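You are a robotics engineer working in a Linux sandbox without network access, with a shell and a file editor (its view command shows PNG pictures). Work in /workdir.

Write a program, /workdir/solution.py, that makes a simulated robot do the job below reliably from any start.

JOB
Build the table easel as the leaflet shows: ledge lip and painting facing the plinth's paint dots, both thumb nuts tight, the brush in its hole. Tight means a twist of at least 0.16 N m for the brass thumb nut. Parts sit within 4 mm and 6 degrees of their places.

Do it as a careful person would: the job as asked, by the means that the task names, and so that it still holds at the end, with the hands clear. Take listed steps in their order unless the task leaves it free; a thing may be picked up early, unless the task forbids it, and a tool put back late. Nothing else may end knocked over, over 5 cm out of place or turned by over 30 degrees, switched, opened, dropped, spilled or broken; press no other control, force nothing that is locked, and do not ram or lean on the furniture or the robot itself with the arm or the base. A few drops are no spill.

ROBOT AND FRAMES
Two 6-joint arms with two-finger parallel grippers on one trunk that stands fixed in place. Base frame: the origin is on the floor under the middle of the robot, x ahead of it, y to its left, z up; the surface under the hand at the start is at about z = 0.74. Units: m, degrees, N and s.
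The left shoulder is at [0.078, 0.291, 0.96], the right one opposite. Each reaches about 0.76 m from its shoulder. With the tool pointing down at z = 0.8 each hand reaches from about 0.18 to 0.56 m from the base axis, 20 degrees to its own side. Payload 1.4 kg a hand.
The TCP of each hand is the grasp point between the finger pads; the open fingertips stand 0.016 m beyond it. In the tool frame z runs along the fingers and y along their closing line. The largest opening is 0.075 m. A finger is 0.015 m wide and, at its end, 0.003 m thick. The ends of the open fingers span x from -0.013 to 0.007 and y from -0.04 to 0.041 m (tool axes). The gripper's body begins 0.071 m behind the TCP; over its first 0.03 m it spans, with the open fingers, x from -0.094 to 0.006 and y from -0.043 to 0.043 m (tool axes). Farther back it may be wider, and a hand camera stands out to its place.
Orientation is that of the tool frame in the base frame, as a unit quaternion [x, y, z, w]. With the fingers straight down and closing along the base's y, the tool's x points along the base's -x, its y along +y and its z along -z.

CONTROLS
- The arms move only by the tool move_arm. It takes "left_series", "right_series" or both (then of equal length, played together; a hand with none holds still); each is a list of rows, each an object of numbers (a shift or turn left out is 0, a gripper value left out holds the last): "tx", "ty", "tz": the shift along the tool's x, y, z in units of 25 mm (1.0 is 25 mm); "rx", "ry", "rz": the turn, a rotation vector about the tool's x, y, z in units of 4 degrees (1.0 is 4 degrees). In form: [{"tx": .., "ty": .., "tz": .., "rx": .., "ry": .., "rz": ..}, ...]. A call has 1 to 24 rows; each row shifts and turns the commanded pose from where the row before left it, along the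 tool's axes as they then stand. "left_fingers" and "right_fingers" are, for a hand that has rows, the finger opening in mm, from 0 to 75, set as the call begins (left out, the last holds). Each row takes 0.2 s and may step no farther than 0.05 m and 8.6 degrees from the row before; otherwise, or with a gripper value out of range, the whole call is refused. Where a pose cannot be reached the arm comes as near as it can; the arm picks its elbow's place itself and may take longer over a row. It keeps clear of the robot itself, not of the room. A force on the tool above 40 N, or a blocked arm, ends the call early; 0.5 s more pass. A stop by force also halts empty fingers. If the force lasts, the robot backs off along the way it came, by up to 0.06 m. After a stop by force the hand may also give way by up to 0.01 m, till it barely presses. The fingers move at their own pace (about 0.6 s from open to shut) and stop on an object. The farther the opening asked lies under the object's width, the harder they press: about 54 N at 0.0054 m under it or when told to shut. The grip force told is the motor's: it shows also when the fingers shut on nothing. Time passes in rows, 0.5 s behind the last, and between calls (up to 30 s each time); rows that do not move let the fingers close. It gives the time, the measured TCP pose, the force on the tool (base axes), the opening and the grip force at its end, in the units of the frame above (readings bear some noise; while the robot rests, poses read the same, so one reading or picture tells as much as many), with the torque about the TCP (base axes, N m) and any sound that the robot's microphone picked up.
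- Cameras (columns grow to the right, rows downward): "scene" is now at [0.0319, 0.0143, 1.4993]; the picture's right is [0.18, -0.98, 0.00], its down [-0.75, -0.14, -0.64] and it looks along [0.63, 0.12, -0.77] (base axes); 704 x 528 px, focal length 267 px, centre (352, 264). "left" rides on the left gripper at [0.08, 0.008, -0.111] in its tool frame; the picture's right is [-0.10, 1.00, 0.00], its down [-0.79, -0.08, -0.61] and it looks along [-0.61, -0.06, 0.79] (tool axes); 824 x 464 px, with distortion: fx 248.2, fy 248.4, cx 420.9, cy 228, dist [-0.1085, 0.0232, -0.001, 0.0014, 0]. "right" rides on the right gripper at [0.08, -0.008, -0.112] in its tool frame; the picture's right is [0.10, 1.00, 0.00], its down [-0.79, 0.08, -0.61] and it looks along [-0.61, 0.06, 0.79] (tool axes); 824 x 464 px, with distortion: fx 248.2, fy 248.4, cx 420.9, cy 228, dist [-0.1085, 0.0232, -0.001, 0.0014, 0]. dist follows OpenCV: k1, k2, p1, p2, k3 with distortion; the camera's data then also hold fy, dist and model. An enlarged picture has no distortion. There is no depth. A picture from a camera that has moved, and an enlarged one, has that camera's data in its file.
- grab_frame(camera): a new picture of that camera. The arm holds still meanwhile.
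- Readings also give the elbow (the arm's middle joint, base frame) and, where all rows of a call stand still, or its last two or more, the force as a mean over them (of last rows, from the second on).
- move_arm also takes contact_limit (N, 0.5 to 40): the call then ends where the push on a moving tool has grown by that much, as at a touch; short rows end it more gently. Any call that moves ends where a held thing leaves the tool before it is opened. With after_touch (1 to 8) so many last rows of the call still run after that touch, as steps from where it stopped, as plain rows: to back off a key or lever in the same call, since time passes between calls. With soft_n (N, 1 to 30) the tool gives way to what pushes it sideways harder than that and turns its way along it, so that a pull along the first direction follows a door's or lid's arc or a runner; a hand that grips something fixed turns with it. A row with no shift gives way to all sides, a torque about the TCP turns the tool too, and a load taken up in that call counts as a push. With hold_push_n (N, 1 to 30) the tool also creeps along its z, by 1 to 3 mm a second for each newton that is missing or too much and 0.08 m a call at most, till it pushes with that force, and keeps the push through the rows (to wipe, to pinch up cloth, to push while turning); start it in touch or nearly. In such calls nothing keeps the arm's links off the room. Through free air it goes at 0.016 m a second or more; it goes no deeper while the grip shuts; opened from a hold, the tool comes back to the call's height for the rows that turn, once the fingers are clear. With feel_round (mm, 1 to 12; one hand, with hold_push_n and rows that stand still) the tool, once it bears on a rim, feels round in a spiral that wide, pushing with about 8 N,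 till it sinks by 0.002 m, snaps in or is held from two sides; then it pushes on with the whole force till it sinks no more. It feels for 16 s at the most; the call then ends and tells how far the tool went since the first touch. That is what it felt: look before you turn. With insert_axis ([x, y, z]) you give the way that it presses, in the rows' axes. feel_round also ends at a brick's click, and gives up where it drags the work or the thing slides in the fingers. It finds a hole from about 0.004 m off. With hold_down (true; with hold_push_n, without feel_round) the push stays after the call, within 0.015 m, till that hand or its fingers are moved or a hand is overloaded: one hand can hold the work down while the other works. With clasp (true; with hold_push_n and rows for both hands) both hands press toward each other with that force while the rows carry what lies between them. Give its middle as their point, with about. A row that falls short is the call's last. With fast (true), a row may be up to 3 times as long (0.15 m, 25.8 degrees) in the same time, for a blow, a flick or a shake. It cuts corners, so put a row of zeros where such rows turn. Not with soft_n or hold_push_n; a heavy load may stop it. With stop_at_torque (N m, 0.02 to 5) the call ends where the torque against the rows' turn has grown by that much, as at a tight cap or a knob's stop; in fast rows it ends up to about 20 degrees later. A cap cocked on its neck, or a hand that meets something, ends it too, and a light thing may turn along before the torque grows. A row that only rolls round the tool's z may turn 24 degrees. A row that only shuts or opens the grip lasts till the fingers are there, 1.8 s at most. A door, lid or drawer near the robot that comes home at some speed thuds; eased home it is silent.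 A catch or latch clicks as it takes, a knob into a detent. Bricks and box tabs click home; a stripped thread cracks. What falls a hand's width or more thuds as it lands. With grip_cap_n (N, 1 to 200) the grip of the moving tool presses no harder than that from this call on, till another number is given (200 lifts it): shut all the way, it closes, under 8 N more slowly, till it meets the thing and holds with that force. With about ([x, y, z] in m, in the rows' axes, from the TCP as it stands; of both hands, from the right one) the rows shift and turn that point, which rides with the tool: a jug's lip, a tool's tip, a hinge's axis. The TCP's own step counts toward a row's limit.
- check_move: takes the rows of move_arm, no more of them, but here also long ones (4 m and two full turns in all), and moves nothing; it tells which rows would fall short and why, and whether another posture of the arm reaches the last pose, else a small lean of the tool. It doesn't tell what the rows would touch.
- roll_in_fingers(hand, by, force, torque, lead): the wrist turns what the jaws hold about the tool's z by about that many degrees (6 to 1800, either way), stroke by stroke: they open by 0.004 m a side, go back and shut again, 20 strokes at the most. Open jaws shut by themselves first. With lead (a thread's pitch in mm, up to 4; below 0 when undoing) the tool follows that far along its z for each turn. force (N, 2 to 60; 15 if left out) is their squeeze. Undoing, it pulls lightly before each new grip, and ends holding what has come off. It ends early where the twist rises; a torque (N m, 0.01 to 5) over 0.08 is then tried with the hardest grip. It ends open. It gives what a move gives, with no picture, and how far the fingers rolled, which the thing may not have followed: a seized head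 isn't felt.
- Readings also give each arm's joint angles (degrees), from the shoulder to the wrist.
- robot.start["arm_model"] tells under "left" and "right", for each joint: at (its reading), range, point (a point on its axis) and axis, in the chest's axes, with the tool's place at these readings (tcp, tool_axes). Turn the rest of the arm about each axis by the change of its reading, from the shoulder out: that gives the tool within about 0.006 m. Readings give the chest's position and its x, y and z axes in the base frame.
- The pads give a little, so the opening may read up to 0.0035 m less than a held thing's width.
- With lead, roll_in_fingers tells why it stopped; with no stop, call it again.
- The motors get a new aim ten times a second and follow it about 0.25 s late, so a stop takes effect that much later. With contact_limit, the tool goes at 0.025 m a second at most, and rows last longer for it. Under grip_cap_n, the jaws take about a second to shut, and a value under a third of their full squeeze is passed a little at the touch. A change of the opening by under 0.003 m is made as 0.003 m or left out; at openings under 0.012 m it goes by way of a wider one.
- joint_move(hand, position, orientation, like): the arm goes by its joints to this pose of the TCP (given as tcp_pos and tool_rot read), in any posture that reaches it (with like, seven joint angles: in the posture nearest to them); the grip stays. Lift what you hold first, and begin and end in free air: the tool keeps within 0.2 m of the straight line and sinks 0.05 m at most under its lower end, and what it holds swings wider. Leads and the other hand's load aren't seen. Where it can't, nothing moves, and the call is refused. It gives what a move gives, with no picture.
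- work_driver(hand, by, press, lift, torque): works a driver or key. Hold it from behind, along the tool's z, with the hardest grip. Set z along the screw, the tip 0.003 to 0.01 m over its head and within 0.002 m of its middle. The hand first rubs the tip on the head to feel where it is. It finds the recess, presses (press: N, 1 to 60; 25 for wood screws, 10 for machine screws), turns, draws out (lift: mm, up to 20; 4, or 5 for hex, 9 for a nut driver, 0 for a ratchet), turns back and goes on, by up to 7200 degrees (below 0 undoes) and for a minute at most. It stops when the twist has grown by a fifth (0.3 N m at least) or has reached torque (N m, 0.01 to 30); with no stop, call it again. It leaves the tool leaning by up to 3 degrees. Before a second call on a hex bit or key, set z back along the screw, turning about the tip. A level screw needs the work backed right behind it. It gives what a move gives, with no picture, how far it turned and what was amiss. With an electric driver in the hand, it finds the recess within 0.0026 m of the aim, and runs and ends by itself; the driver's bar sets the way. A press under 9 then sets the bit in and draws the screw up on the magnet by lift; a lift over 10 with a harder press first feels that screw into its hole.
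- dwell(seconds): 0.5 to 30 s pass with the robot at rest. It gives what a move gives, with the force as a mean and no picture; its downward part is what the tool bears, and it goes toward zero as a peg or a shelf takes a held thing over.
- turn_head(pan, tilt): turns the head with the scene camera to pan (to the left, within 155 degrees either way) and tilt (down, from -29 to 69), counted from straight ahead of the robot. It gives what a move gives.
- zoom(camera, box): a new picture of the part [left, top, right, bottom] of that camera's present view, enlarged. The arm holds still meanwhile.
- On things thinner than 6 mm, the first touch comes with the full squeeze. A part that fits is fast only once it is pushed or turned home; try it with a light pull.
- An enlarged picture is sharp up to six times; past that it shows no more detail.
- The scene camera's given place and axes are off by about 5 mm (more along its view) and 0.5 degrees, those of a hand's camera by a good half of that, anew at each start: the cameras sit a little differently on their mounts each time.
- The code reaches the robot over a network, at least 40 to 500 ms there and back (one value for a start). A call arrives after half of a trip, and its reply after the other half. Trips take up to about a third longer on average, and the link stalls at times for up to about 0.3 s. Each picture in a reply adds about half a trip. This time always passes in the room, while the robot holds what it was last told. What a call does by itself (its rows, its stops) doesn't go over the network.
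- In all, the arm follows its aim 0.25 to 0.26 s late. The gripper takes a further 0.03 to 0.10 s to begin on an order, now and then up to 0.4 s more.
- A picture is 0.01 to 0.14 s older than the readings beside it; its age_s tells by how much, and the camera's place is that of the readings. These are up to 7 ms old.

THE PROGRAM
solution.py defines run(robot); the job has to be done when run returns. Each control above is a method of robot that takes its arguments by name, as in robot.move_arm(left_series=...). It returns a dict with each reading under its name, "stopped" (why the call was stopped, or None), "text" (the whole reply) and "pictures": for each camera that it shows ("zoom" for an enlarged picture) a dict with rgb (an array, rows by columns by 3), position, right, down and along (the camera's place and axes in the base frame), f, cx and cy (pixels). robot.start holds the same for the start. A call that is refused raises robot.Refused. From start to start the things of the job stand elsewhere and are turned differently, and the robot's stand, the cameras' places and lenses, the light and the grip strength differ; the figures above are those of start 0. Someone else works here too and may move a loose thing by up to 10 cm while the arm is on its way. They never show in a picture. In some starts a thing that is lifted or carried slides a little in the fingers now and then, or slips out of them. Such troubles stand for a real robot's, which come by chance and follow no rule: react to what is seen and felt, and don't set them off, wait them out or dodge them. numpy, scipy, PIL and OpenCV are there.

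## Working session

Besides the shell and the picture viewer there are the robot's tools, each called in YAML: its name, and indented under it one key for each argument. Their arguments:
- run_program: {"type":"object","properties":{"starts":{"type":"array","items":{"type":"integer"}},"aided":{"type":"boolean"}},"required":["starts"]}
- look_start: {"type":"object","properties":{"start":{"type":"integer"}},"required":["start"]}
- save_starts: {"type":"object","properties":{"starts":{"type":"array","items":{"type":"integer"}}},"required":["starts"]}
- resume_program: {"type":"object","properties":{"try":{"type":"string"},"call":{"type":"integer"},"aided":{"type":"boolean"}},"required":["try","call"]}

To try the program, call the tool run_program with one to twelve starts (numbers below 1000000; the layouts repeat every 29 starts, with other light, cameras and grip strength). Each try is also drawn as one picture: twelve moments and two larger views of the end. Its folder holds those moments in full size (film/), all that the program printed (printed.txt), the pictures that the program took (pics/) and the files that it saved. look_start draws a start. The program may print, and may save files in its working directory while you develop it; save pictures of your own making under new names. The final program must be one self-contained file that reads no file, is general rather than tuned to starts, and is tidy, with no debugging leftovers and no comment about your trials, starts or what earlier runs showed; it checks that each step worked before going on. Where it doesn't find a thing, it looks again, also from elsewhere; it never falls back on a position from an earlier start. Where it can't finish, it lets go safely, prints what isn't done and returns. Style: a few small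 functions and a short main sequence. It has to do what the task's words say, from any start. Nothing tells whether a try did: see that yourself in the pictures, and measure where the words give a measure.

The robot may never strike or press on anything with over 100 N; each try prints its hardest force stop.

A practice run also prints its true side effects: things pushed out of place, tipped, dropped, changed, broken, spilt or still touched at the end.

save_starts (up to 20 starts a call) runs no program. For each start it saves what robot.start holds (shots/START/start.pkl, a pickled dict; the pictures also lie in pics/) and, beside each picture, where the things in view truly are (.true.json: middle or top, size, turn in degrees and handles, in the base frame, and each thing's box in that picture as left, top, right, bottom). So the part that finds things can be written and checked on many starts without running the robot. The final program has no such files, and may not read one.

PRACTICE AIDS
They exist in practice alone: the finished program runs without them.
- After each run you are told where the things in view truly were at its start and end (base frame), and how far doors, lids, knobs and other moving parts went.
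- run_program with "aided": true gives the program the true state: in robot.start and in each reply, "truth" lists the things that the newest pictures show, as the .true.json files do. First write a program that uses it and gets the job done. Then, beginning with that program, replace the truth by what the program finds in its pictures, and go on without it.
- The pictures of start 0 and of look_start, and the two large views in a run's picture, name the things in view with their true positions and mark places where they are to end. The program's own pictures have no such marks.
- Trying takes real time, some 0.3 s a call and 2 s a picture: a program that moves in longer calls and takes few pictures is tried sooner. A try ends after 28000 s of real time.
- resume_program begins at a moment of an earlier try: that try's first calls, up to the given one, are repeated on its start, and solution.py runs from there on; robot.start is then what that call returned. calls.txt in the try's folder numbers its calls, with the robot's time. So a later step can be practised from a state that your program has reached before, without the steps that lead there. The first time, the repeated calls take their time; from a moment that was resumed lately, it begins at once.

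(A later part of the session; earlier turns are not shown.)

```bash
cd /workdir/src; cat h_skills.py i_fit.py
```

```text
# ---------------------------------------------------------------- taking up and setting down

IN_HAND = np.array([1.5, 0.4, 1.5, 0.8, 1.5, 0.8])  # how a part may lie when it is gripped, in the tool's axes
SLID = np.array([5, 0.3, 5, 0.6, 7, 0.6])  # and how it may slide in the fingers later
REGRASP = 10  # the cost of setting a part down to take it anew
WORK_X = 365.0  # the plinth is drawn this near, to bring the whole easel within reach


def room_for(shape, way, margin):
    low, high = np.sort(apply(way, shape.corners), 0)[[0, -1]] + [[-margin], [margin]]
    return Shape(12).solid(box((low[0], high[0]), (low[1], high[1]), (3, 60)))


class Handler(Bench):
    def choose(self, thing, seat=None, T=None, coming=()):
        """The cost, arm and grasp that are best for taking the thing from where it lies, or from T, to a seat."""
        plans, fixed = [], self.bodies(thing, *self.arms)
        for arm in self.arms:
            costs = pick_costs(arm, thing.kind, thing.pose() if T is None else T, fixed + list(coming))
            costs += 3 * np.maximum(thing.tried[arm.name] - 1, 0)
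            usable = np.flatnonzero(np.isfinite(costs))
            if seat is None:
                costs += GRASPS[thing.kind].undercut
            elif len(usable):
                held = GRASPS[thing.kind].held[usable]
                costs[usable] += place_costs(arm, thing.kind, self.plinth.pose() @ seat, held, fixed)[0]
            plans.append((costs.min(), arm, costs.argmin()))
        return min(plans, key=lambda plan: plan[0])

    def pick(self, thing, seat=None, doubting=True):
        """Takes the thing up, if possible in a way that suits the seat. Gives the arm that holds it."""
        cost, arm, grasp = self.choose(thing, seat)
        if cost > REGRASP and self.choose(thing)[0] + REGRASP < cost:
            cost, arm, grasp = self.choose(thing)
        if np.isinf(cost):
            self.make_room(thing)
            return self.pick(thing, seat)
        grasps = GRASPS[thing.kind]
        thing.tried[arm.name] += norm((grasps.taken - grasps.taken[grasp])[:, :3, :3], axis=(1, 2)) < 0.7
        self.park(self.other(arm))
        arm.fingers(grasps.opening)
        self.go(arm, arm.joints(backed_off(thing.pose() @ grasps.taken[grasp])))
        planned = thing.pose()
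        thing.loosen(2 * NUDGED)
        for distance in (20, 0):
            view = self.look(arm.camera, thing)
            score = self.observe(thing, view)
            moved = abs(untwist(inv(planned) @ thing.pose())).max() > 12
            if doubting and (moved or score < 0.72 and self.reconsider(thing, view, max(score + 0.08, 0.66))):
                return self.pick(thing, seat, False)
            if not score:
                thing.lose()
                self.locate(thing)
                raise Trouble(f'the {thing.kind} was not where it had been')
            tool = backed_off(thing.pose() @ grasps.taken[grasp], distance)
            arm.line(tool, 8)
        arm.settle(tool, 2, [1, 1, 1])
        arm.fingers(0, 10.0 if grasps.skew[grasp] else 200.0)
        if not -4 < arm.width() - grasps.width < 4 + abs(grasps.skew[grasp]) / 2:
            arm.fingers(grasps.opening)
            thing.lose()
            raise Trouble(f'the {thing.kind} was not gripped')
        lying = inv(arm.pose()) @ thing.pose() @ grasps.taken[grasp]
        arm.held = thing.put(arm.pose() @ shift(lying[0, 3], 0, lying[2, 3]) @ inv(grasps.held[grasp]), IN_HAND, arm)
        lifted = shift(z=35) @ arm.pose()
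        if grasps.skew[grasp]:
            with contextlib.suppress(Trouble):
                arm.line(shift(z=-12) @ lifted, 6)
            arm.fingers(0)
        arm.line(lifted, 6)
        self.check_grip(arm)
        if thing.fallen and thing.kind in OVERTURNED:
            self.check_side(arm)
        if thing.kind == 'canvas' and grasps.skew[grasp]:
            self.mind_board(arm.camera, grasps.skew[grasp] / 2)
        return arm

    def make_room(self, thing):
        """Moves away the loose part that keeps the hands from the thing."""
        for other in self.parts:
            if other.known and other.seat is None and 0 < norm((other.pose() - thing.pose())[:3, 3]) < 200:
                other.known = False
                helps = np.isfinite(self.choose(thing)[0])
                other.known = True
                if helps and np.isfinite(self.choose(other)[0]):
                    return self.set_down(self.pick(other), keep_free=[(room_for(thing.shape, UP, 70), thing.pose())])
        self.fetch(thing)

    def fetch(self, thing):
        """Hooks the shut fingertips behind a thing that cannot be gripped where it lies, and draws it away."""
        def hooks(way):
            corners = apply(thing.pose(), thing.shape.corners)
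            tip = corners.mean(0) + way * (((corners - corners.mean(0)) @ way).max() + 10)
            return shift(*tip[:2], corners[:, 2].min() + min(7, np.ptp(corners[:, 2]) / 3)) @ postures @ shift(z=-16)

        fixed, plans = self.bodies(thing, *self.arms), []
        postures = products(pointing(ALL_ROUND, range(0, 66, 8)), turn('z', [0, 90, -90, 110, -110]))
        for way in turn('z', np.arange(0, 360, 22.5))[:, :3, 0]:
            lane = shift(*np.outer(-way, np.arange(10, 71, 10))) @ thing.pose()
            borne = lane[:, 0, 3] > min(belief.table_front + 30, thing.pose()[0, 3] - 1)
            pull = 10 * np.cumprod(borne & (clearance([(thing.shape, shift(z=4) @ lane)], fixed, 2.0) > 0)).sum()
            if pull >= 30:
                tools, later = hooks(way), min(self.choose(thing, None, lane[pull // 10 - 1])[0], 30)
                for arm in self.arms:
                    costs = strain(arm, [shift(z=35) @ tools, tools, shift(*-pull * way) @ tools], 0, fixed,
                                   abs(postures[:, :3, 1] @ way) > 0.7 * abs(postures[:, :3, 0] @ way))
                    awkward = abs(norm((lane[0] - arm.shoulder)[:3, 3]) - 420) / 5
                    plans.append((costs.min() + later + awkward - pull / 30, arm, way, pull, costs.argmin()))
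        cost, arm, way, pull, best = min(plans, key=lambda plan: plan[0], default=[np.inf] * 5)
        if np.isfinite(cost):
            self.park(self.other(arm))
            arm.fingers(0)
            self.go(arm, arm.joints(shift(z=35) @ hooks(way)[best]))
            self.see(thing, arm.camera)
            arm.settle(hooks(way)[best], 3, [1, 1, 1])
            arm.line(shift(*-pull * way) @ hooks(way)[best], 5)
            arm.line(shift(*5 * way) @ shift(z=45) @ arm.pose())
        else:
            thing.mirages.append(thing.pose())
        thing.lose()
        raise Trouble(f'the {thing.kind} was out of reach')

    def holds(self, arm):
        return arm.held is not None and arm.grips(GRASPS[arm.held.kind].width)

    def check_grip(self, arm):
        """Looks at how the part lies in the fingers, and feels whether it is still there."""
        if not self.holds(arm):
            raise Trouble(f'the {arm.held.kind} slipped out of the fingers')
        view = self.look(arm.camera, arm.held)
        for size in (0.2, 1, 2):
            arm.held.loosen(size * SLID)
            if self.observe(arm.held, view):
                break

    def check_side(self, arm):
        """Looks whether a part that has fallen was taken up lying on its back."""
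        def score(T):
            doubt = spread([3, 3, 3, 5, 5, 3])
            return max(sighting(view, thing, inv(arm.camera.pose()) @ T, doubt, self.screens(thing))[0] for _ in range(3))

        thing, view, (flip, bonus) = arm.held, self.look(arm.camera, arm.held), OVERTURNED[arm.held.kind]
        if score(thing.pose() @ flip) + bonus > score(thing.pose()):
            thing.put(thing.pose() @ flip, [3, 3, 3, 5, 5, 3], arm)
            self.check_grip(arm)

    def release(self, arm):
        thing = arm.held
        arm.relax()
        arm.fingers(GRASPS[thing.kind].width + 14)
        arm.held = None
        return thing.put(thing.pose(), [2, 2, 2, 1, 1, 3])

    def withdraw(self, arm):
        """Draws the empty hand back by the freest way."""
        T = arm.pose()
        ways = np.array([backed_off(T, 50), T @ shift(z=-50), shift(z=50) @ T])
        stages = [T @ twist(part * untwist(inv(T) @ ways)) for part in (0.4, 0.7, 1)]
        solved = [arm.solve(stage) for stage in stages]
        merit = sum(clearance(arm.bodies(q), self.bodies(arm), 6.0) + np.minimum(room, 0) * 3 for q, room in solved)
        q, room = arm.solve(between(T, ways[merit.argmax()], 8))
        if room[0] > -2:
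            with contextlib.suppress(NoWay):
                arm.follow(q[np.cumprod(room > -2, dtype=bool)], 8)

    def free_spots(self, thing, fixed):
        """Poses in which the held thing would lie on the table or on a board, with room around it."""
        way = lying_with(thing.kind, inv(thing.own()))
        low, high = np.sort(apply(way, thing.shape.corners), 0)[[0, -1]]
        x, y, angle = rng.uniform([200, -520, 0], [600, 520, 360], (8000, 3)).T
        spots = shift(x, y + self.room.pose()[1, 3], TABLE + rng.choice([0, 8], len(x))) @ turn('z', angle)
        below = apply(spots, box((low[0] - 8, high[0] + 8), (low[1] - 8, high[1] + 8), [-3]))
        borne = np.any([(shape.distance(apply(inv(T), below)) < 0).all(1) for shape, T in fixed], 0)
        spots = spots[borne & (below[..., 0].min(1) > belief.table_front + 15)]
        return spots[clearance([(room_for(thing.shape, way, 18), spots)], fixed, 2.0) > 0] @ shift(z=-low[2]) @ way

    def plan_meeting(self, giver, taker):
        """A pose of the held part in free air at which both hands reach it, and the other hand's pose in the part."""
        thing, grasps, fixed = giver.held, GRASPS[giver.held.kind], self.bodies(giver.held, *self.arms)
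        grip = inv(thing.own())
        apart = np.min([clearance([(hand_shape(opening), grasps.held)], [(hand_shape(grasps.width), grip)], 15.0)
                        for opening in (grasps.width, grasps.opening)], 0)
        effort = np.where(apart > 5, grasps.cost + grasps.undercut - apart / 5, np.inf)
        best = np.argsort(effort)[:24]
        places = pose(rng.uniform([280, -150, 950], [480, 150, 1200], (8000, 3)), Rotation.random(8000, rng))
        places = places[(giver.solve(places @ grip)[1] > 12) & (clearance([(thing.shape, places)], fixed, 50.0) > 45)]
        places = places[strain(giver, [places @ grip, places @ grip @ shift(z=-50)], grasps.opening, fixed) < 0.5]
        tools = products(places, grasps.held[best])
        costs = strain(taker, [tools, tools @ shift(z=-60)], grasps.opening, fixed) + np.tile(effort[best], len(places))
        for i in np.argsort(costs)[:min(100, np.isfinite(costs).sum())]:
            place, links = places[i // len(best)], taker.bodies(taker.joints(tools[[i]]))[:-1]
            if clearance(links, giver.bodies(giver.joints(place @ grip)), 40.0)[0] > 30:
                return place, inv(place) @ tools[i]
        raise Trouble(f'the {thing.kind} cannot change hands')

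    def hand_over(self, giver):
        """Passes the held part to the other hand, which takes it in a way that suits setting it down."""
        thing, taker, grasps = giver.held, self.other(giver), GRASPS[giver.held.kind]
        place, held = self.plan_meeting(giver, taker)
        self.park(taker)
        taker.fingers(grasps.opening)
        self.go(giver, giver.joints(place @ inv(thing.own())))
        self.check_grip(giver)
        self.go(taker, taker.joints(thing.pose() @ held @ shift(z=-60)))
        for distance in (25, 0):
            thing.loosen(np.array([4, 4, 4, 2, 2, 2]))
            self.observe(thing, self.look(taker.camera, thing), tries=4)
            taker.line(thing.pose() @ held @ shift(z=-distance), 8)
        taker.settle(thing.pose() @ held, 2, [1, 1, 1])
        taker.fingers(0)
        if not taker.grips(grasps.width):
            taker.fingers(grasps.opening)
            self.withdraw(taker)
            raise Trouble(f'the {thing.kind} did not change hands')
        taker.held = self.release(giver).put(taker.pose() @ inv(held), 2 * IN_HAND, taker)
        self.withdraw(giver)
        self.check_grip(taker)
        return taker

    def set_down(self, arm, seat=None, keep_free=(), may_pass=True):
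        """Lays the held part on a free spot, if possible one from which it can be taken to its seat."""
        thing, fixed = arm.held, self.bodies(arm.held, *self.arms)
        spots = self.free_spots(thing, fixed + list(keep_free))
        tools = spots @ inv(thing.own())
        gaps = np.maximum(0, 1.5 + apply(spots, thing.shape.corners)[..., 2].min(1)
                          - apply(tools, hand_shape(GRASPS[thing.kind].width).corners)[..., 2].min(1))
        tools = shift(z=gaps) @ tools
        costs = strain(arm, [tools, backed_off(tools), shift(z=35) @ tools], GRASPS[thing.kind].width + 14, fixed, gaps < 45)
        costs += norm(spots[:, :2, 3] - [WORK_X, self.plinth.pose()[1, 3]], axis=1) / 100
        seat, later = FITTINGS[thing.kind].seats[0] if seat is None else seat, {}
        for i in np.argsort(costs)[:min(25, np.isfinite(costs).sum())]:
            later[i] = min(self.choose(thing, seat, spots[i], keep_free)[0], 20 + self.choose(thing, None, spots[i], keep_free)[0])
            if later[i] < 3 + len(later) / 2:
                break
        if not later and may_pass:
            return self.set_down(self.hand_over(arm), seat, keep_free, False)
        if not later:
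            raise Trouble(f'there is no room to set the {thing.kind} down')
        best = min(later, key=later.get)
        spot = spots[best]
        self.park(self.other(arm))
        self.go(arm, arm.joints(shift(z=35) @ tools[best]))
        self.check_grip(arm)
        arm.line(shift(z=gaps[best] - 4) @ spot @ inv(thing.own()), 4)
        self.release(arm).put(shift(*thing.pose()[:2, 3] - spot[:2, 3]) @ spot, [2, 2, 2, 1, 1, 3])
        self.withdraw(arm)

    def recover(self):
        """Frees the hands after a step that did not work."""
        for arm in self.arms:
            if self.holds(arm):
                self.mind_plinth()
                self.set_down(arm)
            elif arm.held:
                arm.held.fallen = True
                self.release(arm).lose()
            elif 5 < arm.width() < 35 and arm.reply[arm.name + '_grip_force'] > 3:
                arm.fingers(arm.opening + 14)
            if clearance(arm.bodies(arm.q[None]), self.bodies(arm))[0] < 12:
                self.withdraw(arm)


# ---------------------------------------------------------------- fitting a part

class Fitter(Handler):
    takers, rim = (), 0  # the fitted things that the part in hand is to go into or over, and the height where it meets them

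    def waggle(self, thing, degrees):
        """Allows for the play of the uprights in the plinth, with which the whole easel sways."""
        if thing is self.plinth:
            return thing.loosen(degrees * NUDGED)
        foot = inv(shift(*thing.seat[:2, 3], -10)) @ thing.base
        sways = untwist(inv(foot) @ np.array([turn('x', degrees), turn('y', degrees)]) @ foot)
        belief.fade(thing.slots, 1, sways.T @ sways)
        thing.loosen(degrees * np.array([0.7, 0.7, 0.3, 0.3 + (thing.kind != 'upright'), 0.3, 0.7]))

    def meet(self, thing, seat, kind):
        """Takes the things of this kind as those that the part is to meet next."""
        self.takers = [t for t in self.things if t.kind == kind
                       and (t is self.plinth or t.seat is not None and abs(t.seat[1, 3] - seat[1, 3]) < 100)]
        self.rim = seat[2, 3] + thing.shape.low[2] + FITTINGS[thing.kind].mouths[kind]
        for taker in self.takers:
            if taker.parent:
                self.waggle(taker.put(self.plinth.pose() @ taker.seat, [0.7, 0.7, 0.7, 0.3, 0.3, 0.5], self.plinth), 1)

    def goal(self, seat):
        """The seat in the base frame, moved to where the things that take the part are seen to stand."""
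        ends = [(t, np.array([[POST_X, y, self.rim]])) for t in self.takers for y in (-POST_Y, POST_Y)
                if t.parent and max(abs(y - t.seat[1, 3]), abs(y - seat[1, 3])) < 100]
        if ends:
            moved = np.vstack([apply(t.own() @ inv(t.seat), end) - end for t, end in ends])
            seat = shift(*moved.mean(0)[:2]) @ seat @ turn('z', np.degrees((moved[0, 0] - moved[-1, 0]) / (2 * POST_Y)))
        return self.plinth.pose() @ seat

    def off(self, thing, seat):
        """How far the thing's foot lies off where it would be on its seat."""
        return ((thing.pose() - self.goal(seat)) @ shift(z=thing.shape.low[2]))[:3, 3]

    def inspect(self, thing, seat):
        """Looks at the thing and at what takes it, with every camera that has it in view. Gives the scores."""
        foot = apply(thing.pose(), thing.shape.points[thing.shape.points[:, 2] < thing.shape.low[2] + 50])
        around, views = np.vstack([foot + [0, 0, -25], foot + [30, 30, 0], foot - [30, 30, 0]]), []
        for camera in [arm.camera for arm in sorted(self.arms, key=lambda arm: arm.held is None)] + [self.head]:
            lens, T = self.lenses[camera.kind], inv(camera.pose()) @ thing.pose()
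            if sight_test(lens, camera, thing.shape, self.screens(thing))(T, thing.shape.points).mean() > 0.12:
                whole = [apply(thing.pose(), thing.shape.points)] * (thing.parent is camera.parent)
                views.append(self.look(camera, points=np.vstack([around] + whole)))
        for taker in self.takers:
            for degrees in (0.3, 1.2):
                self.waggle(taker, degrees)
                if sum(self.observe(taker, view) for view in views):
                    break
        for size in (0.06, 1) if thing.seat is None else [0]:
            thing.loosen(size * SLID)
            scores = np.array([self.observe(thing, view) for view in views])
            if (scores > 0).sum() >= min(len(views), 2):
                break
        return scores

    def line_up(self, arm, seat, height, within=1):
        """Brings the held part to rest at a height above its seat, till it is seen to be right over it."""
        thing = arm.held
        for _ in range(3):
            tool = shift(z=height) @ self.goal(seat) @ inv(thing.own())
            if norm((tool - arm.pose())[:3, 3]) > 5:
                arm.line(shift(z=4) @ tool, 8)
            arm.settle(tool, 0.9 * within, tip=thing.own() @ shift(z=thing.shape.low[2]))
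            self.inspect(thing, seat)
            if norm(self.off(thing, seat)[:2]) < within:
                break

    def carry(self, arm, seat, lowest):
        """Brings the held part over its seat, and the other hand's camera beside it."""
        thing, fitting = arm.held, FITTINGS[arm.held.kind]
        above, low = (shift(z=z) @ self.goal(seat) @ inv(thing.own()) for z in (fitting.depth + 15, lowest))
        self.go(arm, arm.joints(above))
        self.check_grip(arm)
        foot = apply(thing.pose(), some(thing.shape.points[thing.shape.points[:, 2] < thing.shape.low[2] + 3], 8))
        sides = apply(thing.pose(), 1.04 * some(thing.shape.points[thing.shape.points[:, 2] < thing.shape.low[2] + 40], 24))
        self.watch(self.other(arm), np.vstack([foot - [0, 0, 5], foot - [0, 0, 12], sides]), arm.camera.pose()[:3, 3],
                   arm.bodies(arm.joints(low)) * (fitting.depth > 40))

    def press(self, arm, seat, height, force=0, sway=0):
        """Lowers the held part toward a height above its seat, pushing and circling. Gives the height it is at."""
        thing, now = arm.held, self.off(arm.held, seat)[2]
        part = np.linspace(0, 1, 13 if sway else int(abs(now - height) / 3) + 3)[1:]
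        x, y = sway * abs(np.sin(np.pi * part)) ** 0.5 * [np.cos(4 * np.pi * part), np.sin(4 * np.pi * part)]
        poses = shift(x, y, now + part * (height - now)) @ self.goal(seat)
        arm.trace(arm.joints(poses @ inv(thing.own())), (0, 0, -force), thing.own() @ shift(z=thing.shape.low[2]))
        return self.off(thing, seat)[2]

    def rub(self, arm, seat, height, reach):
        """Rubs the held part lightly on the rim that it rests on, in a widening spiral."""
        thing, part = arm.held, np.linspace(0, 1, 23)
        radius = (reach + 2 * part - 1) * np.minimum(1, 12 * np.minimum(part, 1 - part))
        poses = shift(radius * np.cos(20 * part), radius * np.sin(20 * part), height) @ self.goal(seat)
        poses = poses @ turn('z', radius / 8 * np.sin(31 * part))
        arm.trace(arm.joints(poses @ inv(thing.own())), (0, 0, -1.2), thing.own() @ shift(z=thing.shape.low[2]))

    def enter(self, arm, seat, mouth, free):
        """Gets the held part past a rim. If it hangs free, it is first lined up by sight."""
        thing, inside, dip, depth = arm.held, max(mouth - 6, 2.5), max(mouth - 10, -2), FITTINGS[arm.held.kind].depth
        for again, reach in enumerate((4, 4, 5, 6, 4, 8)):
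            if free:
                if depth > mouth + 10 and again % 2 == 0:
                    self.line_up(arm, seat, depth + 9, 2.5)
                self.line_up(arm, seat, mouth + 5)
            elif again:
                self.press(arm, seat, mouth + 7)
            height = self.press(arm, seat, dip)
            if height > inside - 2:
                self.rub(arm, seat, height, reach)
                self.press(arm, seat, dip)
            self.inspect(thing, seat)
            *aside, height = self.off(thing, seat)
            if height < inside and norm(aside) < 4:
                return
        raise Trouble(f'the {thing.kind} does not go in')

    def lower(self, arm, seat, height):
        """Slides the held part down to a height above its seat, shaking it where it binds."""
        now, stalls = self.off(arm.held, seat)[2], 0
        while now > height + 2 + stalls:
            aim = max(now - (8 if stalls else 15), height - 2)
            before, now = now, self.press(arm, seat, aim, 2 * stalls, 2 * (stalls > 0))
            stalls = stalls + 1 if now > before - 4 else 0
            if stalls > 1 and now < FITTINGS[arm.held.kind].slide / 2:
                return
            if stalls > 3:
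                raise Trouble(f'the {arm.held.kind} binds')

    def confirm(self, arm, thing):
        """Makes sure that the thing is on its seat."""
        self.takers = ()
        for again in range(4):
            if again:
                self.park(self.other(arm))
                self.watch(arm, apply(thing.pose(), some(thing.shape.points, 16)))
                self.waggle(thing, 1)
            seen = np.maximum(self.inspect(thing, thing.seat) - 0.5, 0).sum() > 0.2
            if seen and np.max(apply(thing.own() - thing.seat, thing.shape.corners)[:, 2]) < 3:
                return
        thing.seat, thing.fallen = None, True
        if not seen:
            thing.lose()
        raise Trouble(f'the {thing.kind} is not on its seat')

    def insert(self, arm, seat):
        """Puts the held part on its seat; where the grasp does not allow that, sets it down for a new one."""
        thing, fitting = arm.held, FITTINGS[arm.held.kind]
        cost, turned, lowest = (values[0] for values in place_costs(
            arm, thing.kind, self.plinth.pose() @ seat, inv(thing.own())[None], self.bodies(thing, *self.arms), -2))
        if np.isinf(cost):
            return self.set_down(arm, seat)
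        seat = seat @ turned
        (kind, mouth), *later = fitting.mouths.items()
        self.meet(thing, seat, kind)
        self.carry(arm, seat, lowest)
        self.inspect(thing, seat)
        try:
            self.enter(arm, seat, mouth, True)
            for kind, mouth in later:
                self.meet(thing, seat, kind)
                self.inspect(thing, seat)
                self.lower(arm, seat, mouth + 6)
                self.enter(arm, seat, mouth, False)
            if fitting.slide:
                self.takers = ()
            self.lower(arm, seat, lowest)
        except Trouble:
            if self.holds(arm):
                arm.line(shift(z=fitting.depth + 12 - self.off(thing, seat)[2]) @ arm.pose(), 5)
                raise
        self.release(arm).put(self.goal(seat), [0.5, 0.5, 1, 0.7, 0.7, 1], self.plinth).seat = seat
        self.withdraw(arm)
        self.confirm(arm, thing)
```

```bash
cd /workdir/src; cat j_job.py; cat z_debug.py; cat ../dev/m.py; ls ../runs/050_start296 ../runs/050_start296/film; ls ../runs/050_start296/pics | wc -l
```

```text
# ---------------------------------------------------------------- the steps of the job

TIGHT = 0.3  # N m beyond the friction of a free nut
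NUT_HEIGHT = 178.0
EASEL = Shape(12).solid(box((0, 55), (-110, 110), (0, 190)))


class Builder(Fitter):
    fast = ()  # the nuts that are tight

    def clear_lane(self):
        """Moves parts away that lie where the plinth is to be drawn."""
        T = self.plinth.pose()
        lane = shift(np.linspace(WORK_X - T[0, 3] - 12, 0, 4)) @ T
        hook = T @ shift(45)
        for thing in [t for t in self.parts if t.known and t.seat is None]:
            ahead = (inv(T) @ thing.pose())[0, 3] < 60
            blocking = clearance([(self.plinth.shape, lane if ahead else hook[None])], [(thing.shape, thing.pose())])
            if blocking.min() < 2 and (ahead or abs(thing.pose()[1, 3] - T[1, 3]) < 70):
                self.set_down(self.pick(thing), keep_free=[(EASEL, lane[0])] + [(self.plinth.shape, P) for P in [*lane, hook]])

    def draw_plinth(self):
        """Hooks the open fingertips behind the plinth and draws it near."""
        def hook(x):
            edge = shift(x, self.plinth.pose()[1, 3], TABLE + 26) @ shift(70)
            return edge @ pointing(0, tilts) @ shift(-7, 0, 16 / np.cos(np.radians(tilts)) - 16)

        self.mind_plinth()
        if self.plinth.pose()[0, 3] < WORK_X + 18:
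            return
        self.clear_lane()
        tilts = np.arange(5.0, 55, 5)
        start, end = hook(self.plinth.pose()[0, 3] + 12), hook(WORK_X)
        fixed = self.bodies(self.plinth, *self.arms)
        costs = np.array([strain(arm, [shift(z=45) @ start, start, end], 75, fixed) + tilts / 15 for arm in self.arms])
        side, best = np.unravel_index(costs.argmin(), costs.shape)
        if np.isinf(costs.min()):
            raise Trouble('the plinth is out of reach')
        arm = self.arms[side]
        self.park(self.other(arm))
        arm.fingers(75)
        self.go(arm, arm.joints(shift(z=45) @ start[best]))
        if not self.see(self.plinth, arm.camera):
            raise Trouble('the plinth was not where it had been')
        arm.line(hook(self.plinth.pose()[0, 3] + 12)[best], 8)
        before = arm.pose()
        arm.trace(arm.joints(between(before, end[best], 20)), np.outer(np.minimum(np.arange(20) / 4, 1), [-8, 0, -5]))
        self.plinth.put(shift(arm.pose()[0, 3] - before[0, 3] + 12) @ self.plinth.pose(), [8, 8, 0, 0, 0, 5])
        arm.line(shift(15) @ arm.pose())
        arm.line(shift(z=45) @ arm.pose())
        self.see(self.plinth, arm.camera)
        self.park(arm)
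        self.mind_plinth()
        if self.plinth.pose()[0, 3] > WORK_X + 18:
            raise Trouble('the plinth did not come near enough')

    def next_part(self, kind):
        """The part and the seat to go on with, paired so that the other seat can be served too."""
        parts = [t for t in self.parts if t.kind == kind]
        loose = [t if t.known else self.locate(t) for t in parts if t.seat is None]
        seats = [seat for seat in FITTINGS[kind].seats
                 if not any(t.seat is not None and abs(t.seat[1, 3] - seat[1, 3]) < 1 for t in parts)]
        if len(loose) == 1:
            return loose[0], seats[0]
        costs = np.array([[min(self.choose(t, seat)[0], 30) for seat in seats] for t in loose])
        pairs = [(0, 0), (1, 1)] if np.trace(costs) < np.trace(costs[::-1]) else [(0, 1), (1, 0)]
        part, seat = min(pairs, key=lambda pair: costs[pair])
        return loose[part], seats[seat]

    def fit(self, kind, count=1):
        """Fits parts of this kind till so many are on their seats."""
        for _ in range(4):
            if sum(t.kind == kind and t.seat is not None for t in self.parts) >= count:
                return
            thing, seat = self.next_part(kind)
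            arm = self.pick(thing, seat)
            self.mind_plinth()
            self.insert(arm, seat)
        raise Trouble(f'no grasp brings the {kind} to its seat')

    def plan_strokes(self, centre):
        """The arm, the tilt and the widest run of falling headings at which a hand can turn a nut."""
        plans, headings = [], np.arange(270, -271, -7.5)
        for arm, tilt in itertools.product(self.arms, (13, 18, 8)):
            tools = centre @ pointing(headings, tilt) @ shift(z=-11)
            usable = np.isfinite(strain(arm, [shift(z=-7) @ tools, shift(z=12) @ tools], 42, [])).tolist()
            runs = [list(run) for ok, run in itertools.groupby(range(len(headings)), usable.__getitem__) if ok]
            if runs:
                run = max(runs, key=len)
                run = run[max(0, len(run) - 23) // 2:][:23]
                plans.append((len(run) - abs(tilt - 13) / 2, arm, tilt, headings[run]))
        if not plans or max(plan[0] for plan in plans) < 4:
            raise Trouble('the nut is out of reach')
        return max(plans, key=lambda plan: plan[0])[1:]

    def stroke(self, arm, grip, headings, readings):
        """Turns the gripped nut, by small steps once it resists. Notes the torques, and tells whether it is tight."""
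        heading = headings[0]
        while heading > headings[-1] + 1:
            free = np.median(readings)
            if min(readings[-2:]) > free + TIGHT:
                return True
            aim = headings[-1] if max(readings[-2:]) < free + 0.09 else heading - 3
            path = np.linspace(heading, aim, int((heading - aim) / 7.6) + 3)[1:]
            arm.trace(arm.joints(grip(path)), (0, 0, -1), **{'stop_at_torque': 0.15} if heading - aim > 3 else {})
            stopped = arm.reply['stopped']
            heading = path[abs(arm.joints(grip(path)) - arm.q).max(1).argmin()] if stopped else aim
            readings.append(free + 0.15 if stopped else arm.torque())
        return False

    def tighten(self, nut):
        """Screws the nut down, half a turn at a time, till it is tight."""
        def grip(heading):
            return shift(z=sunk) @ centre @ pointing(heading, tilt) @ shift(z=-11)

        self.mind_plinth()
        centre, sunk = shift(*nut.pose()[:3, 3]) @ shift(z=2.5), 0
        arm, tilt, headings = self.plan_strokes(centre)
        self.park(self.other(arm))
        arm.fingers(44)
        self.go(arm, arm.joints(shift(z=12) @ grip(headings[0])[0]))
        self.see(nut, arm.camera)
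        centre = shift(*(nut.pose() + self.plinth.pose() @ nut.seat)[:2, 3] / 2, centre[2, 3])
        arm.line(grip(headings[0])[0], 4)
        readings, tight, floor = [0.06] * 40, False, self.plinth.pose()[2, 3] + NUT_HEIGHT + 2.5 - centre[2, 3]
        for _ in range(int(3600 / np.ptp(headings))):
            arm.settle(grip(headings[0])[0], 2.5, [1, 1, 1])
            arm.fingers(0)
            gripped = arm.grips(GRASPS['nut'].width)
            tight = gripped and self.stroke(arm, grip, headings, readings)
            arm.relax()
            arm.fingers(44)
            if tight or not gripped:
                break
            sunk = max(sunk - np.ptp(headings) / 360, min(floor, 0))
            arm.trace(arm.joints(grip(headings[::-1])))
        nut.put(shift(z=(floor if tight else sunk) - 2.5) @ centre, [2, 2, 1 if tight else 3, 1, 1, 0], self.plinth)
        self.withdraw(arm)
        self.confirm(arm, nut)
        if not tight:
            raise Trouble('the nut does not become tight')
        print(f'A nut is tightened to {min(readings[-2:]) - np.median(readings):.2f} N m.')

    def fasten(self, count):
        """Puts the next nut on its stud and tightens it."""
        self.fit('nut', count)
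        self.tighten(next(t for t in self.parts if t.kind == 'nut' and t.seat is not None and t not in self.fast))
        self.fast = [t for t in self.parts if t.kind == 'nut' and t.seat is not None]

    def attempt(self, step, *arguments, tries=7):
        for again in range(tries):
            try:
                if again:
                    self.recover()
                return step(*arguments)
            except (Trouble, self.robot.Refused) as trouble:
                print(f'Setback: {trouble}.')
                problem = trouble
        raise Trouble(problem)

    def clear_away(self):
        self.park(*self.arms)


def run(robot):
    job = Builder(robot)
    steps = [('finding the parts', job.survey),
             ('calibrating the left arm', job.calibrate, job.arms[0]),
             ('calibrating the right arm', job.calibrate, job.arms[1]),
             ('finding hidden parts', job.find_rest), ('drawing the plinth near', job.draw_plinth),
             ('first upright', job.fit, 'upright'), ('second upright', job.fit, 'upright', 2),
             ('first spacer', job.fit, 'spacer'), ('second spacer', job.fit, 'spacer', 2),
             ('ledge', job.fit, 'ledge'), ('canvas', job.fit, 'canvas'),
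             ('clamp bar', job.fit, 'clamp bar'), ('top rail', job.fit, 'rail'),
             ('first nut', job.fasten, 1), ('second nut', job.fasten, 2),
             ('brush', job.fit, 'brush'), ('moving the hands away', job.clear_away)]
    for number, (name, *step) in enumerate(steps):
        try:
            job.attempt(*step)
        except Trouble as trouble:
            print(f'Stopped: {trouble}. Not done:', ', '.join(step[0] for step in steps[number:]))
            with contextlib.suppress(Trouble):
                job.attempt(job.recover, tries=2)
                job.attempt(job.clear_away, tries=2)
            return
    print('The easel is built.')

# ======== DEBUG ========
import pickle, time, os, sys, traceback
np.set_printoptions(precision=1, suppress=True, linewidth=200, formatter={'float_kind': lambda v: '%.1f' % v})
LOG = open('log.txt', 'w', buffering=1); ST = dict(calls=0, t=0, pics=0, truth=None, n=0)
def log(*a): print('[%d %.0fs]' % (ST['calls'], ST['t']), *a, file=LOG)
class Spy:
    def __init__(s, r): s.r = r; s.start = r.start; s.Refused = r.Refused
    def __getattr__(s, n):
        def f(**k):
            out = getattr(s.r, n)(**k); ST['calls'] += 1; ST['t'] = out.get('time_s', ST['t'])
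            if ST['t'] > ST.get('limit', 2400): raise TimeoutError
            if out.get('pictures'): ST['pic'] = list(out['pictures'].values())[0]; ST['truth'] = out.get('truth')
            odd = {a: b for a, b in out.items() if not a.startswith(('left_', 'right_', 'chest', 'head', 'left joints', 'right joints')) and a not in ('stops so far', 'text', 'time_s', 'pictures', 'truth', 'stopped') and n == 'move_arm'}
            if odd or out.get('stopped'): log('   REPLY', n, str(out.get('stopped'))[:90], {a: b for a, b in odd.items() if not a.startswith('stopped')}, [(h, out[h + '_joint angles'], out[h + '_ft_force']) for h in ('left', 'right') if h + '_series' in k and 'torque grew' not in str(out.get('stopped'))])
            return out
        return f
_vi = View.__init__
def _v(self, picture, camera):
    _vi(self, picture, camera); self.im = picture['rgb'].copy(); ST['pics'] += 1; self.no = ST['pics']; self.pic = picture
View.__init__ = _v
_sg = sighting
def sighting(view, thing, T, cov, bodies):
    out = _sg(view, thing, T, cov, bodies); ST.setdefault('sg', []).append((out, view, T, bodies))
    if sys._getframe(2).f_code.co_name == 'score': log('    side %.2f' % out[0])
    return out
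def _draw(view, thing, T, bodies, col):
    e = thing.shape.edges[showing(thing.shape.edges, T)]; e = e[sight_test(view, view.camera, thing.shape, bodies)(T, e[:, 0])]
    for x, y in view.pixels(apply(T, e[:, 0])): cv2.circle(view.im, (int(x * 16), int(y * 16)), 12, col, -1, cv2.LINE_AA, 4)
    cv2.imwrite('v%03d.jpg' % view.no, view.im[..., ::-1])
def _data(view, thing, out, bodies):
    here = inv(view.camera.pose())
    with open('fits.pkl', 'ab') as f: pickle.dump((view.no, thing.kind, view.camera.kind, out, {k: v for k, v in view.pic.items() if k != 'rgb'}, view.camera.parent.q if view.camera.parent else None, thing.parent is not None and thing.parent is view.camera.parent, view.camera.pose(), thing.pose()), f)
_ob = Bench.observe
def _o(self, thing, view, *a, **k):
    ST['sg'] = []; before = thing.pose(); ok = _ob(self, thing, view, *a, **k)
    out, _, T, bodies = max(ST['sg'], key=lambda s: s[0][0]); d = untwist(inv(T) @ out[1])
    d = np.r_[before[:3, :3] @ d[:3], before[:3, :3] @ d[3:]]
    log('  obs', thing.kind, view.camera.kind, 'v%d' % view.no, 'OK' if ok else 'FAIL', '%.2f' % out[0], d, '->', thing.pose()[:3, 3])
    if not ok: _draw(view, thing, T, bodies, (0, 255, 255))
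    _draw(view, thing, out[1], bodies, (255, 0, 255) if ok else (255, 0, 0)); _data(view, thing, out, bodies); return ok
Bench.observe = _o
_se = search
def search(thing, views, centre, reach, bodies, *a, **k):
    ST['sg'] = []; sc = _se(thing, views, centre, reach, bodies, *a, **k)
    log('  search', thing.kind, views[0].camera.kind, 'v%d' % views[0].no, '%.2f' % sc, untwist(thing.pose()) if thing.known else None)
    if thing.known:
        for v in views: _draw(v, thing, inv(v.camera.pose()) @ thing.pose(), bodies, (255, 0, 255))
    return sc
_st = Arm.settle
def _s(self, T, *a, **k):
    c = ST['calls']; r = _st(self, T, *a, **k); log('  settle', ST['calls'] - c, (self.pose() - T)[:3, 3], untwist(inv(T) @ self.pose())[3:], 'droop', self.droop); return r
Arm.settle = _s
_tr = Arm.trace
def _t(self, path, force=(0, 0, 0), *a, **k):
    q0 = self.q
    try: return _tr(self, path, force, *a, **k)
    finally:
        with open('moves.pkl', 'ab') as f: pickle.dump(dict(call=ST['calls'], t=ST['t'], arm=self.name, q0=q0, path=np.float32(path[-4:]), aim=joint_angles(self.side, self.aim), q=self.q, droop=self.droop, force=np.abs(force).max(), held=self.held and self.held.kind, by=[f.name for f in traceback.extract_stack()[-4:-1]], ft=self.reply[self.name + '_ft_force'], stop=self.reply.get('stopped'), x=belief.x[self.slots]), f)
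Arm.trace = _t
_pr = Builder.press
def _p(self, arm, seat, *a, **k):
    r = _pr(self, arm, seat, *a, **k); t = arm.held
    log('  press', np.array(a[:3]), k, '->', self.off(t, seat), untwist(inv(self.goal(seat)) @ t.pose())[3:], arm.reply[arm.name + '_ft_force']); return r
Builder.press = _p
_ru = Builder.rub
def _r(self, arm, seat, *a, **k):
    _ru(self, arm, seat, *a, **k); t = arm.held
    log('  rub', np.array(a), '->', self.off(t, seat), untwist(inv(self.goal(seat)) @ t.pose())[3:], arm.reply[arm.name + '_ft_force'])
Builder.rub = _r
_in = Builder.inspect
def _i(self, t, seat):
    r = _in(self, t, seat); log('  inspect', t.kind, (r > 0).sum(), self.off(t, seat), untwist(inv(self.goal(seat)) @ t.pose())[3:]); return r
Builder.inspect = _i
def _wrap(cls, name, before=None, after=None):
    f = getattr(cls, name)
    def g(self, *a, **k):
        if before: before(self, *a, **k)
        r = f(self, *a, **k)
        if after: after(self, r, *a, **k)
        return r
    setattr(cls, name, g)
_wrap(Builder, 'choose', after=lambda s, r, t, seat=None, T=None, c=(): T is None and log('  choose', t.kind, t.pose()[:3, 3], None if seat is None else seat[1, 3], '%.1f' % r[0], r[1].name, 'tilt %d skew %d' % (180 - lean(GRASPS[t.kind].held[r[2]]), GRASPS[t.kind].skew[r[2]])))
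_wrap(Builder, 'pick', after=lambda s, r, t, *a, **k: log('PICKED', t.kind, r.name, 'w %.1f' % r.width(), untwist(inv(t.own()))[:3]))
_wrap(Builder, 'set_down', lambda s, a, *b, **k: ST.update(sd=a.held), lambda s, r, *a, **k: log('SETDOWN', ST['sd'].kind, untwist(ST['sd'].pose())))
_wrap(Builder, 'confirm', after=lambda s, r, a, t: log('SEATED', t.kind, t.own()[:3, 3], untwist(inv(t.seat) @ t.own())))
_wrap(Builder, 'watch', after=lambda s, r, a, *b, **k: log('  watch', a.name, r, a.camera.pose()[:3, 3]))
_wrap(Builder, 'plan_meeting', after=lambda s, r, a, b: log('MEETING', a.name, r[0][:3, 3], (r[0] @ inv(a.held.own()))[:3, 2] * 10, (r[0] @ r[1])[:3, 2] * 10, r[1][:3, 3], inv(a.held.own())[:3, 3]))
_wrap(Builder, 'hand_over', after=lambda s, r, a: log('HANDED', r.held.kind, r.name, 'w %.1f' % r.width(), untwist(inv(r.held.own()))[:3], 180 - lean(inv(r.held.own()))))
_wrap(Builder, 'check_side', lambda s, a: ST.update(sg=[]), lambda s, r, a: log('SIDE', a.held.kind, 'tilt %d' % (180 - lean(inv(a.held.own())))))
_wrap(Builder, 'plan_strokes', after=lambda s, r, c: log('STROKES', r[0].name, r[1], r[2][[0, -1]]))
_wrap(Builder, 'stroke', lambda s, a, g, h, rd: ST.update(n=len(rd), e=(a.pose() - g(h[0])[0])[:3, 3]), lambda s, r, a, g, h, rd: log('  stroke', r, ST['e'], (a.pose() - g(h[0])[0])[:3, 3], ' '.join('%.2f' % v for v in rd[ST['n']:])))
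_wrap(Builder, 'calibrate', after=lambda s, r, a: log('CAL', a.name, belief.x[a.slots][:18], s.plinth.pose()[:3, 3]))
_wrap(Builder, 'draw_plinth', after=lambda s, r: log('PLINTH', untwist(s.plinth.pose())))
_at = Builder.attempt
def _a(self, step, *a, **k):
    ST['step'] = ST.get('step', -1) + 1
    if ST['step'] < ST.get('skip', 0): return
    if ST['step'] > ST.get('last', 99): return
    if ST['step']: save(self, 's%d' % ST['step'])
    log('STEP', ST['step'], step.__name__, [x for x in a if not isinstance(x, Arm)], 'cpu %d' % time.process_time())
    return _at(self, step, *a, **k)
Builder.attempt = _a
def _ti(self, *a):
    Exception.__init__(self, *a); log('TROUBLE', *a, [f.name for f in traceback.extract_stack()[-7:-1] if f.name not in ('g', '_a')]); ST.setdefault('troubles', []).append(str(a[0])[:50])
Trouble.__init__ = _ti
def main(robot, state=None, last=99):
    global Builder
    robot = Spy(robot); ST['last'] = last
    if state:
        b = restore(Builder, robot, state); ST['skip'] = int(state.split('/s')[-1].split('.')[0]); Builder = lambda robot: b
    try: _run(robot)
    except TimeoutError: print('TIMEOUT at step', ST['step'])
    except Exception: log(traceback.format_exc()); print('EXC')
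    log('END cpu %d' % time.process_time()); print(len(ST.get('troubles', [])), 'troubles')
_run = run
def save(bench, name):
    th = lambda t: None if t is None else t.name if isinstance(t, Arm) else bench.things.index(t)
    S = dict(x=belief.x, P=belief.P, things=[(t.kind, t.slots, t.base, th(t.parent), {k: v for k, v in vars(t).items() if k not in ('kind', 'slots', 'base', 'parent', 'shape')}) for t in bench.things], head=(bench.head.slots, bench.head.base), lenses={k: vars(v) for k, v in bench.lenses.items()},
             arms=[{**{k: v for k, v in vars(a).items() if k not in ('robot', 'camera', 'held')}, 'cam': (a.camera.slots, a.camera.base), 'held': th(a.held)} for a in bench.arms], calls=ST['calls'],
             extra={k: v for k, v in vars(bench).items() if isinstance(v, (np.ndarray, float, int))}, fast=[th(t) for t in bench.fast])
    pickle.dump(S, open(name + '.state', 'wb')); log('SAVED', name) if name[0] != 's' else 0
def restore(cls, robot, path):
    S = pickle.load(open(path, 'rb')); b = cls.__new__(cls); b.robot = robot; belief.x, belief.P = S['x'], S['P']; ST['calls'] = S['calls']; vars(b).update(S['extra'])
    def mk(kind, slots, base, parent=None):
        t = Thing.__new__(Thing); t.kind, t.shape, t.slots, t.base, t.parent = kind, SHAPES.get(kind), slots, base, parent; t.seat = None; t.fallen = False; t.mirages = []; t.tried = {'left': 0, 'right': 0}; return t
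    b.things = [mk(*t[:3]) for t in S['things']]; b.head = mk('scene', *S['head']); b.arms = []; b.lenses = {}
    for k, v in S['lenses'].items(): b.lenses[k] = Lens.__new__(Lens); vars(b.lenses[k]).update(v)
    for d in S['arms']:
        a = Arm.__new__(Arm); vars(a).update(d); a.robot = robot; a.camera = mk(a.name, *d['cam'], a); a.held = None if d['held'] is None else b.things[d['held']]; b.arms.append(a)
    for t, d in zip(b.things, S['things']): t.parent = None if d[3] is None else b.arms[d[3] == 'right'] if isinstance(d[3], str) else b.things[d[3]]; vars(t).update(d[4])
    b.plinth, b.parts = b.things[0], b.things[2:2 + len(PARTS)]
    b.room = next(t for t in b.things if t.kind == 'room'); belief.table_front = b.room.pose()[0, 3] - 235; b.fast = [b.things[i] for i in S['fast']]
    return b
_tv = Arm.travel
def _drop(self, corners, step):
    dice = ST.setdefault('dice', np.random.default_rng(int(abs(self.robot.start['left_tcp_pos'][1]) * 1e4) + int(self.robot.start['pictures']['scene']['rgb'].sum()) % 1000))
    done = ST.setdefault('drops', [])
    if 'truth' in self.robot.start and self.held and self.held.kind not in done and dice.random() < DROPS.get(self.held.kind, 0):
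        done.append(self.held.kind); path = np.vstack([self.q, corners]); fine = np.vstack([np.linspace(a, b, int(abs(a - b).max()) + 2) for a, b in zip(path, path[1:])])
        n = max(2, int(len(fine) * dice.random())); self.follow(fine[1:n:max(1, n // 12)], step)
        log('DROP', self.held.kind, untwist(self.held.pose())); o = self.opening; self.fingers(min(75, self.width() + 8)); self.robot.dwell(seconds=1)
        if self.held.kind == 'never': self.fingers(0)
        raise Trouble('dropped on purpose')
    return _tv(self, corners, step)
Arm.travel = _drop
DROPS = {'upright': 0.2, 'spacer': 0.25, 'ledge': 0.4, 'clamp bar': 0.45, 'rail': 0.45, 'nut': 0.7, 'brush': 0.6}
# usage: m.py run cols scale items...   item: N (overlay), fN (film frame), pNAME
from util import *
run=glob.glob('/workdir/runs/'+sys.argv[1]+'*')[0] if '_' not in sys.argv[1] else '/workdir/runs/'+sys.argv[1];ims=[]
for a in sys.argv[4:]:
    f=sorted(glob.glob(run+'/film/*'))[int(a[1:])] if a[0]=='f' else glob.glob(run+'/pics/'+a[1:]+'*.png')[0] if a[0]=='p' else run+'/v%03d.jpg'%int(a) if a.isdigit() else run+'/'+a
    ims.append(Image.open(f).convert('RGB'))
mont(ims,int(sys.argv[2]),scale=float(sys.argv[3]))
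../runs/050_start296:
calls.txt
film
film.png
pics
printed.txt
solution.py

../runs/050_start296/film:
00_0s.png
01_49s.png
02_99s.png
03_212s.png
04_340s.png
05_533s.png
06_733s.png
07_906s.png
08_1119s.png
09_1529s.png
10_1883s.png
11_2262s.png
1242
```

```bash
cd /workdir/dev; python3 m.py 050_start296 3 0.7 f4 f5 f6 f7 f8 f9; cp /tmp/m.png /tmp/m1.png; cd ../runs/050_start296; wc -l calls.txt; head -3 calls.txt; grep -n -i "stop\|left the tool" calls.txt | cut -c1-200 | head -30; ls pics | sed -n '1,4p'
```

```text
1269 calls.txt
1 3.5 s move_arm
2 6.6 s move_arm
3 6.8 s zoom
000_left.json
000_left.png
000_right.json
000_right.png
```

View /tmp/m1.png

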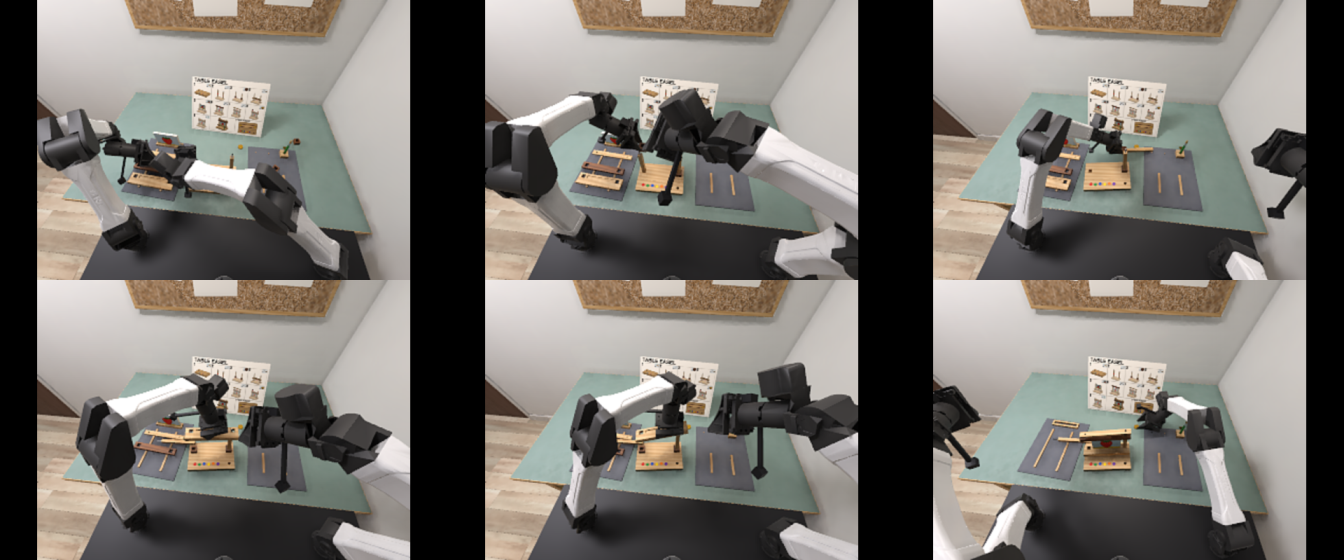

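```bash
cd /workdir/runs/050_start296; awk '$2>660 && $2<860' calls.txt | tr '\n' ';' | cut -c1-3500; echo; ls pics | grep png | awk -F_ '$1>330 && $1<520' | tr '\n' ' ' | cut -c1-2000
```

```text
369 661.4 s move_arm;370 662.5 s move_arm;371 663.5 s move_arm;372 666.0 s move_arm;373 666.2 s zoom;374 666.5 s zoom;375 666.7 s zoom;376 671.0 s move_arm;377 673.6 s move_arm;378 673.8 s zoom;379 674.0 s zoom;380 677.2 s move_arm;381 677.4 s zoom;382 677.6 s zoom;383 680.5 s move_arm;384 680.6 s zoom;385 681.0 s zoom;386 685.9 s move_arm;387 686.1 s zoom;388 687.1 s zoom;389 689.6 s move_arm;390 693.8 s move_arm;391 694.0 s zoom;392 696.7 s move_arm;393 696.9 s zoom;394 699.4 s move_arm;395 701.4 s move_arm;396 703.5 s move_arm;397 705.3 s move_arm;398 706.2 s move_arm;399 707.9 s move_arm;400 708.0 s zoom;401 708.5 s zoom;402 713.4 s move_arm;403 716.9 s move_arm;404 717.0 s zoom;405 729.6 s move_arm;406 733.1 s move_arm;407 733.3 s zoom;408 736.8 s move_arm;409 737.8 s move_arm;410 738.9 s move_arm;411 741.4 s move_arm;412 743.3 s move_arm;413 749.8 s move_arm;414 753.8 s move_arm;415 754.0 s zoom;416 755.2 s grab_frame;417 756.3 s zoom;418 758.5 s zoom;419 765.4 s move_arm;420 765.5 s zoom;421 766.3 s zoom;422 766.5 s zoom;423 766.8 s zoom;424 767.1 s zoom;425 773.8 s move_arm;426 773.9 s grab_frame;427 774.7 s zoom;428 776.9 s move_arm;429 779.5 s move_arm;430 779.6 s zoom;431 781.6 s move_arm;432 781.8 s zoom;433 783.6 s move_arm;434 785.7 s move_arm;435 787.7 s move_arm;436 789.8 s move_arm;437 790.9 s move_arm;438 793.2 s move_arm;439 793.4 s zoom;440 793.7 s zoom;441 798.9 s move_arm;442 802.6 s move_arm;443 802.8 s zoom;444 806.9 s move_arm;445 807.0 s zoom;446 807.3 s zoom;447 807.6 s zoom;448 809.4 s move_arm;449 809.6 s zoom;450 809.9 s zoom;451 810.2 s zoom;452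 812.6 s move_arm;453 814.7 s move_arm;454 816.8 s move_arm;455 816.9 s zoom;456 817.2 s zoom;457 817.5 s zoom;458 819.1 s move_arm;459 821.2 s move_arm;460 821.4 s zoom;461 821.6 s zoom;462 821.9 s zoom;463 824.7 s move_arm;464 824.8 s zoom;465 825.1 s zoom;466 825.4 s zoom;467 828.1 s move_arm;468 830.4 s move_arm;469 832.7 s move_arm;470 834.9 s move_arm;471 837.2 s move_arm;472 839.5 s move_arm;473 841.8 s move_arm;474 844.0 s move_arm;475 845.1 s move_arm;476 846.2 s move_arm;477 848.7 s move_arm;478 848.8 s zoom;479 849.1 s zoom;480 849.4 s zoom;481 853.8 s move_arm;482 854.9 s move_arm;

331_zoom.png 336_zoom.png 337_zoom.png 338_zoom.png 345_zoom.png 346_zoom.png 347_zoom.png 355_zoom.png 356_zoom.png 357_zoom.png 364_zoom.png 365_zoom.png 366_zoom.png 370_zoom.png 371_zoom.png 372_zoom.png 378_zoom.png 379_zoom.png 380_zoom.png 382_zoom.png 383_zoom.png 384_zoom.png 391_zoom.png 392_zoom.png 393_zoom.png 398_zoom.png 399_zoom.png 400_zoom.png 420_zoom.png 421_zoom.png 422_zoom.png 425_zoom.png 426_zoom.png 428_zoom.png 429_zoom.png 431_zoom.png 432_zoom.png 434_zoom.png 435_zoom.png 439_zoom.png 441_zoom.png 448_zoom.png 449_zoom.png 452_zoom.png 456_zoom.png 464_zoom.png 465_left.png 466_zoom.png 467_zoom.png 469_zoom.png 470_zoom.png 471_zoom.png 472_zoom.png 473_zoom.png 476_left.png 477_zoom.png 480_zoom.png 482_zoom.png 489_zoom.png 490_zoom.png 493_zoom.png 495_zoom.png 496_zoom.png 497_zoom.png 499_zoom.png 500_zoom.png 501_zoom.png 506_zoom.png 507_zoom.png 508_zoom.png 511_zoom.png 512_zoom.png 513_zoom.png 515_zoom.png 516_zoom.png 517_zoom.png 
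```

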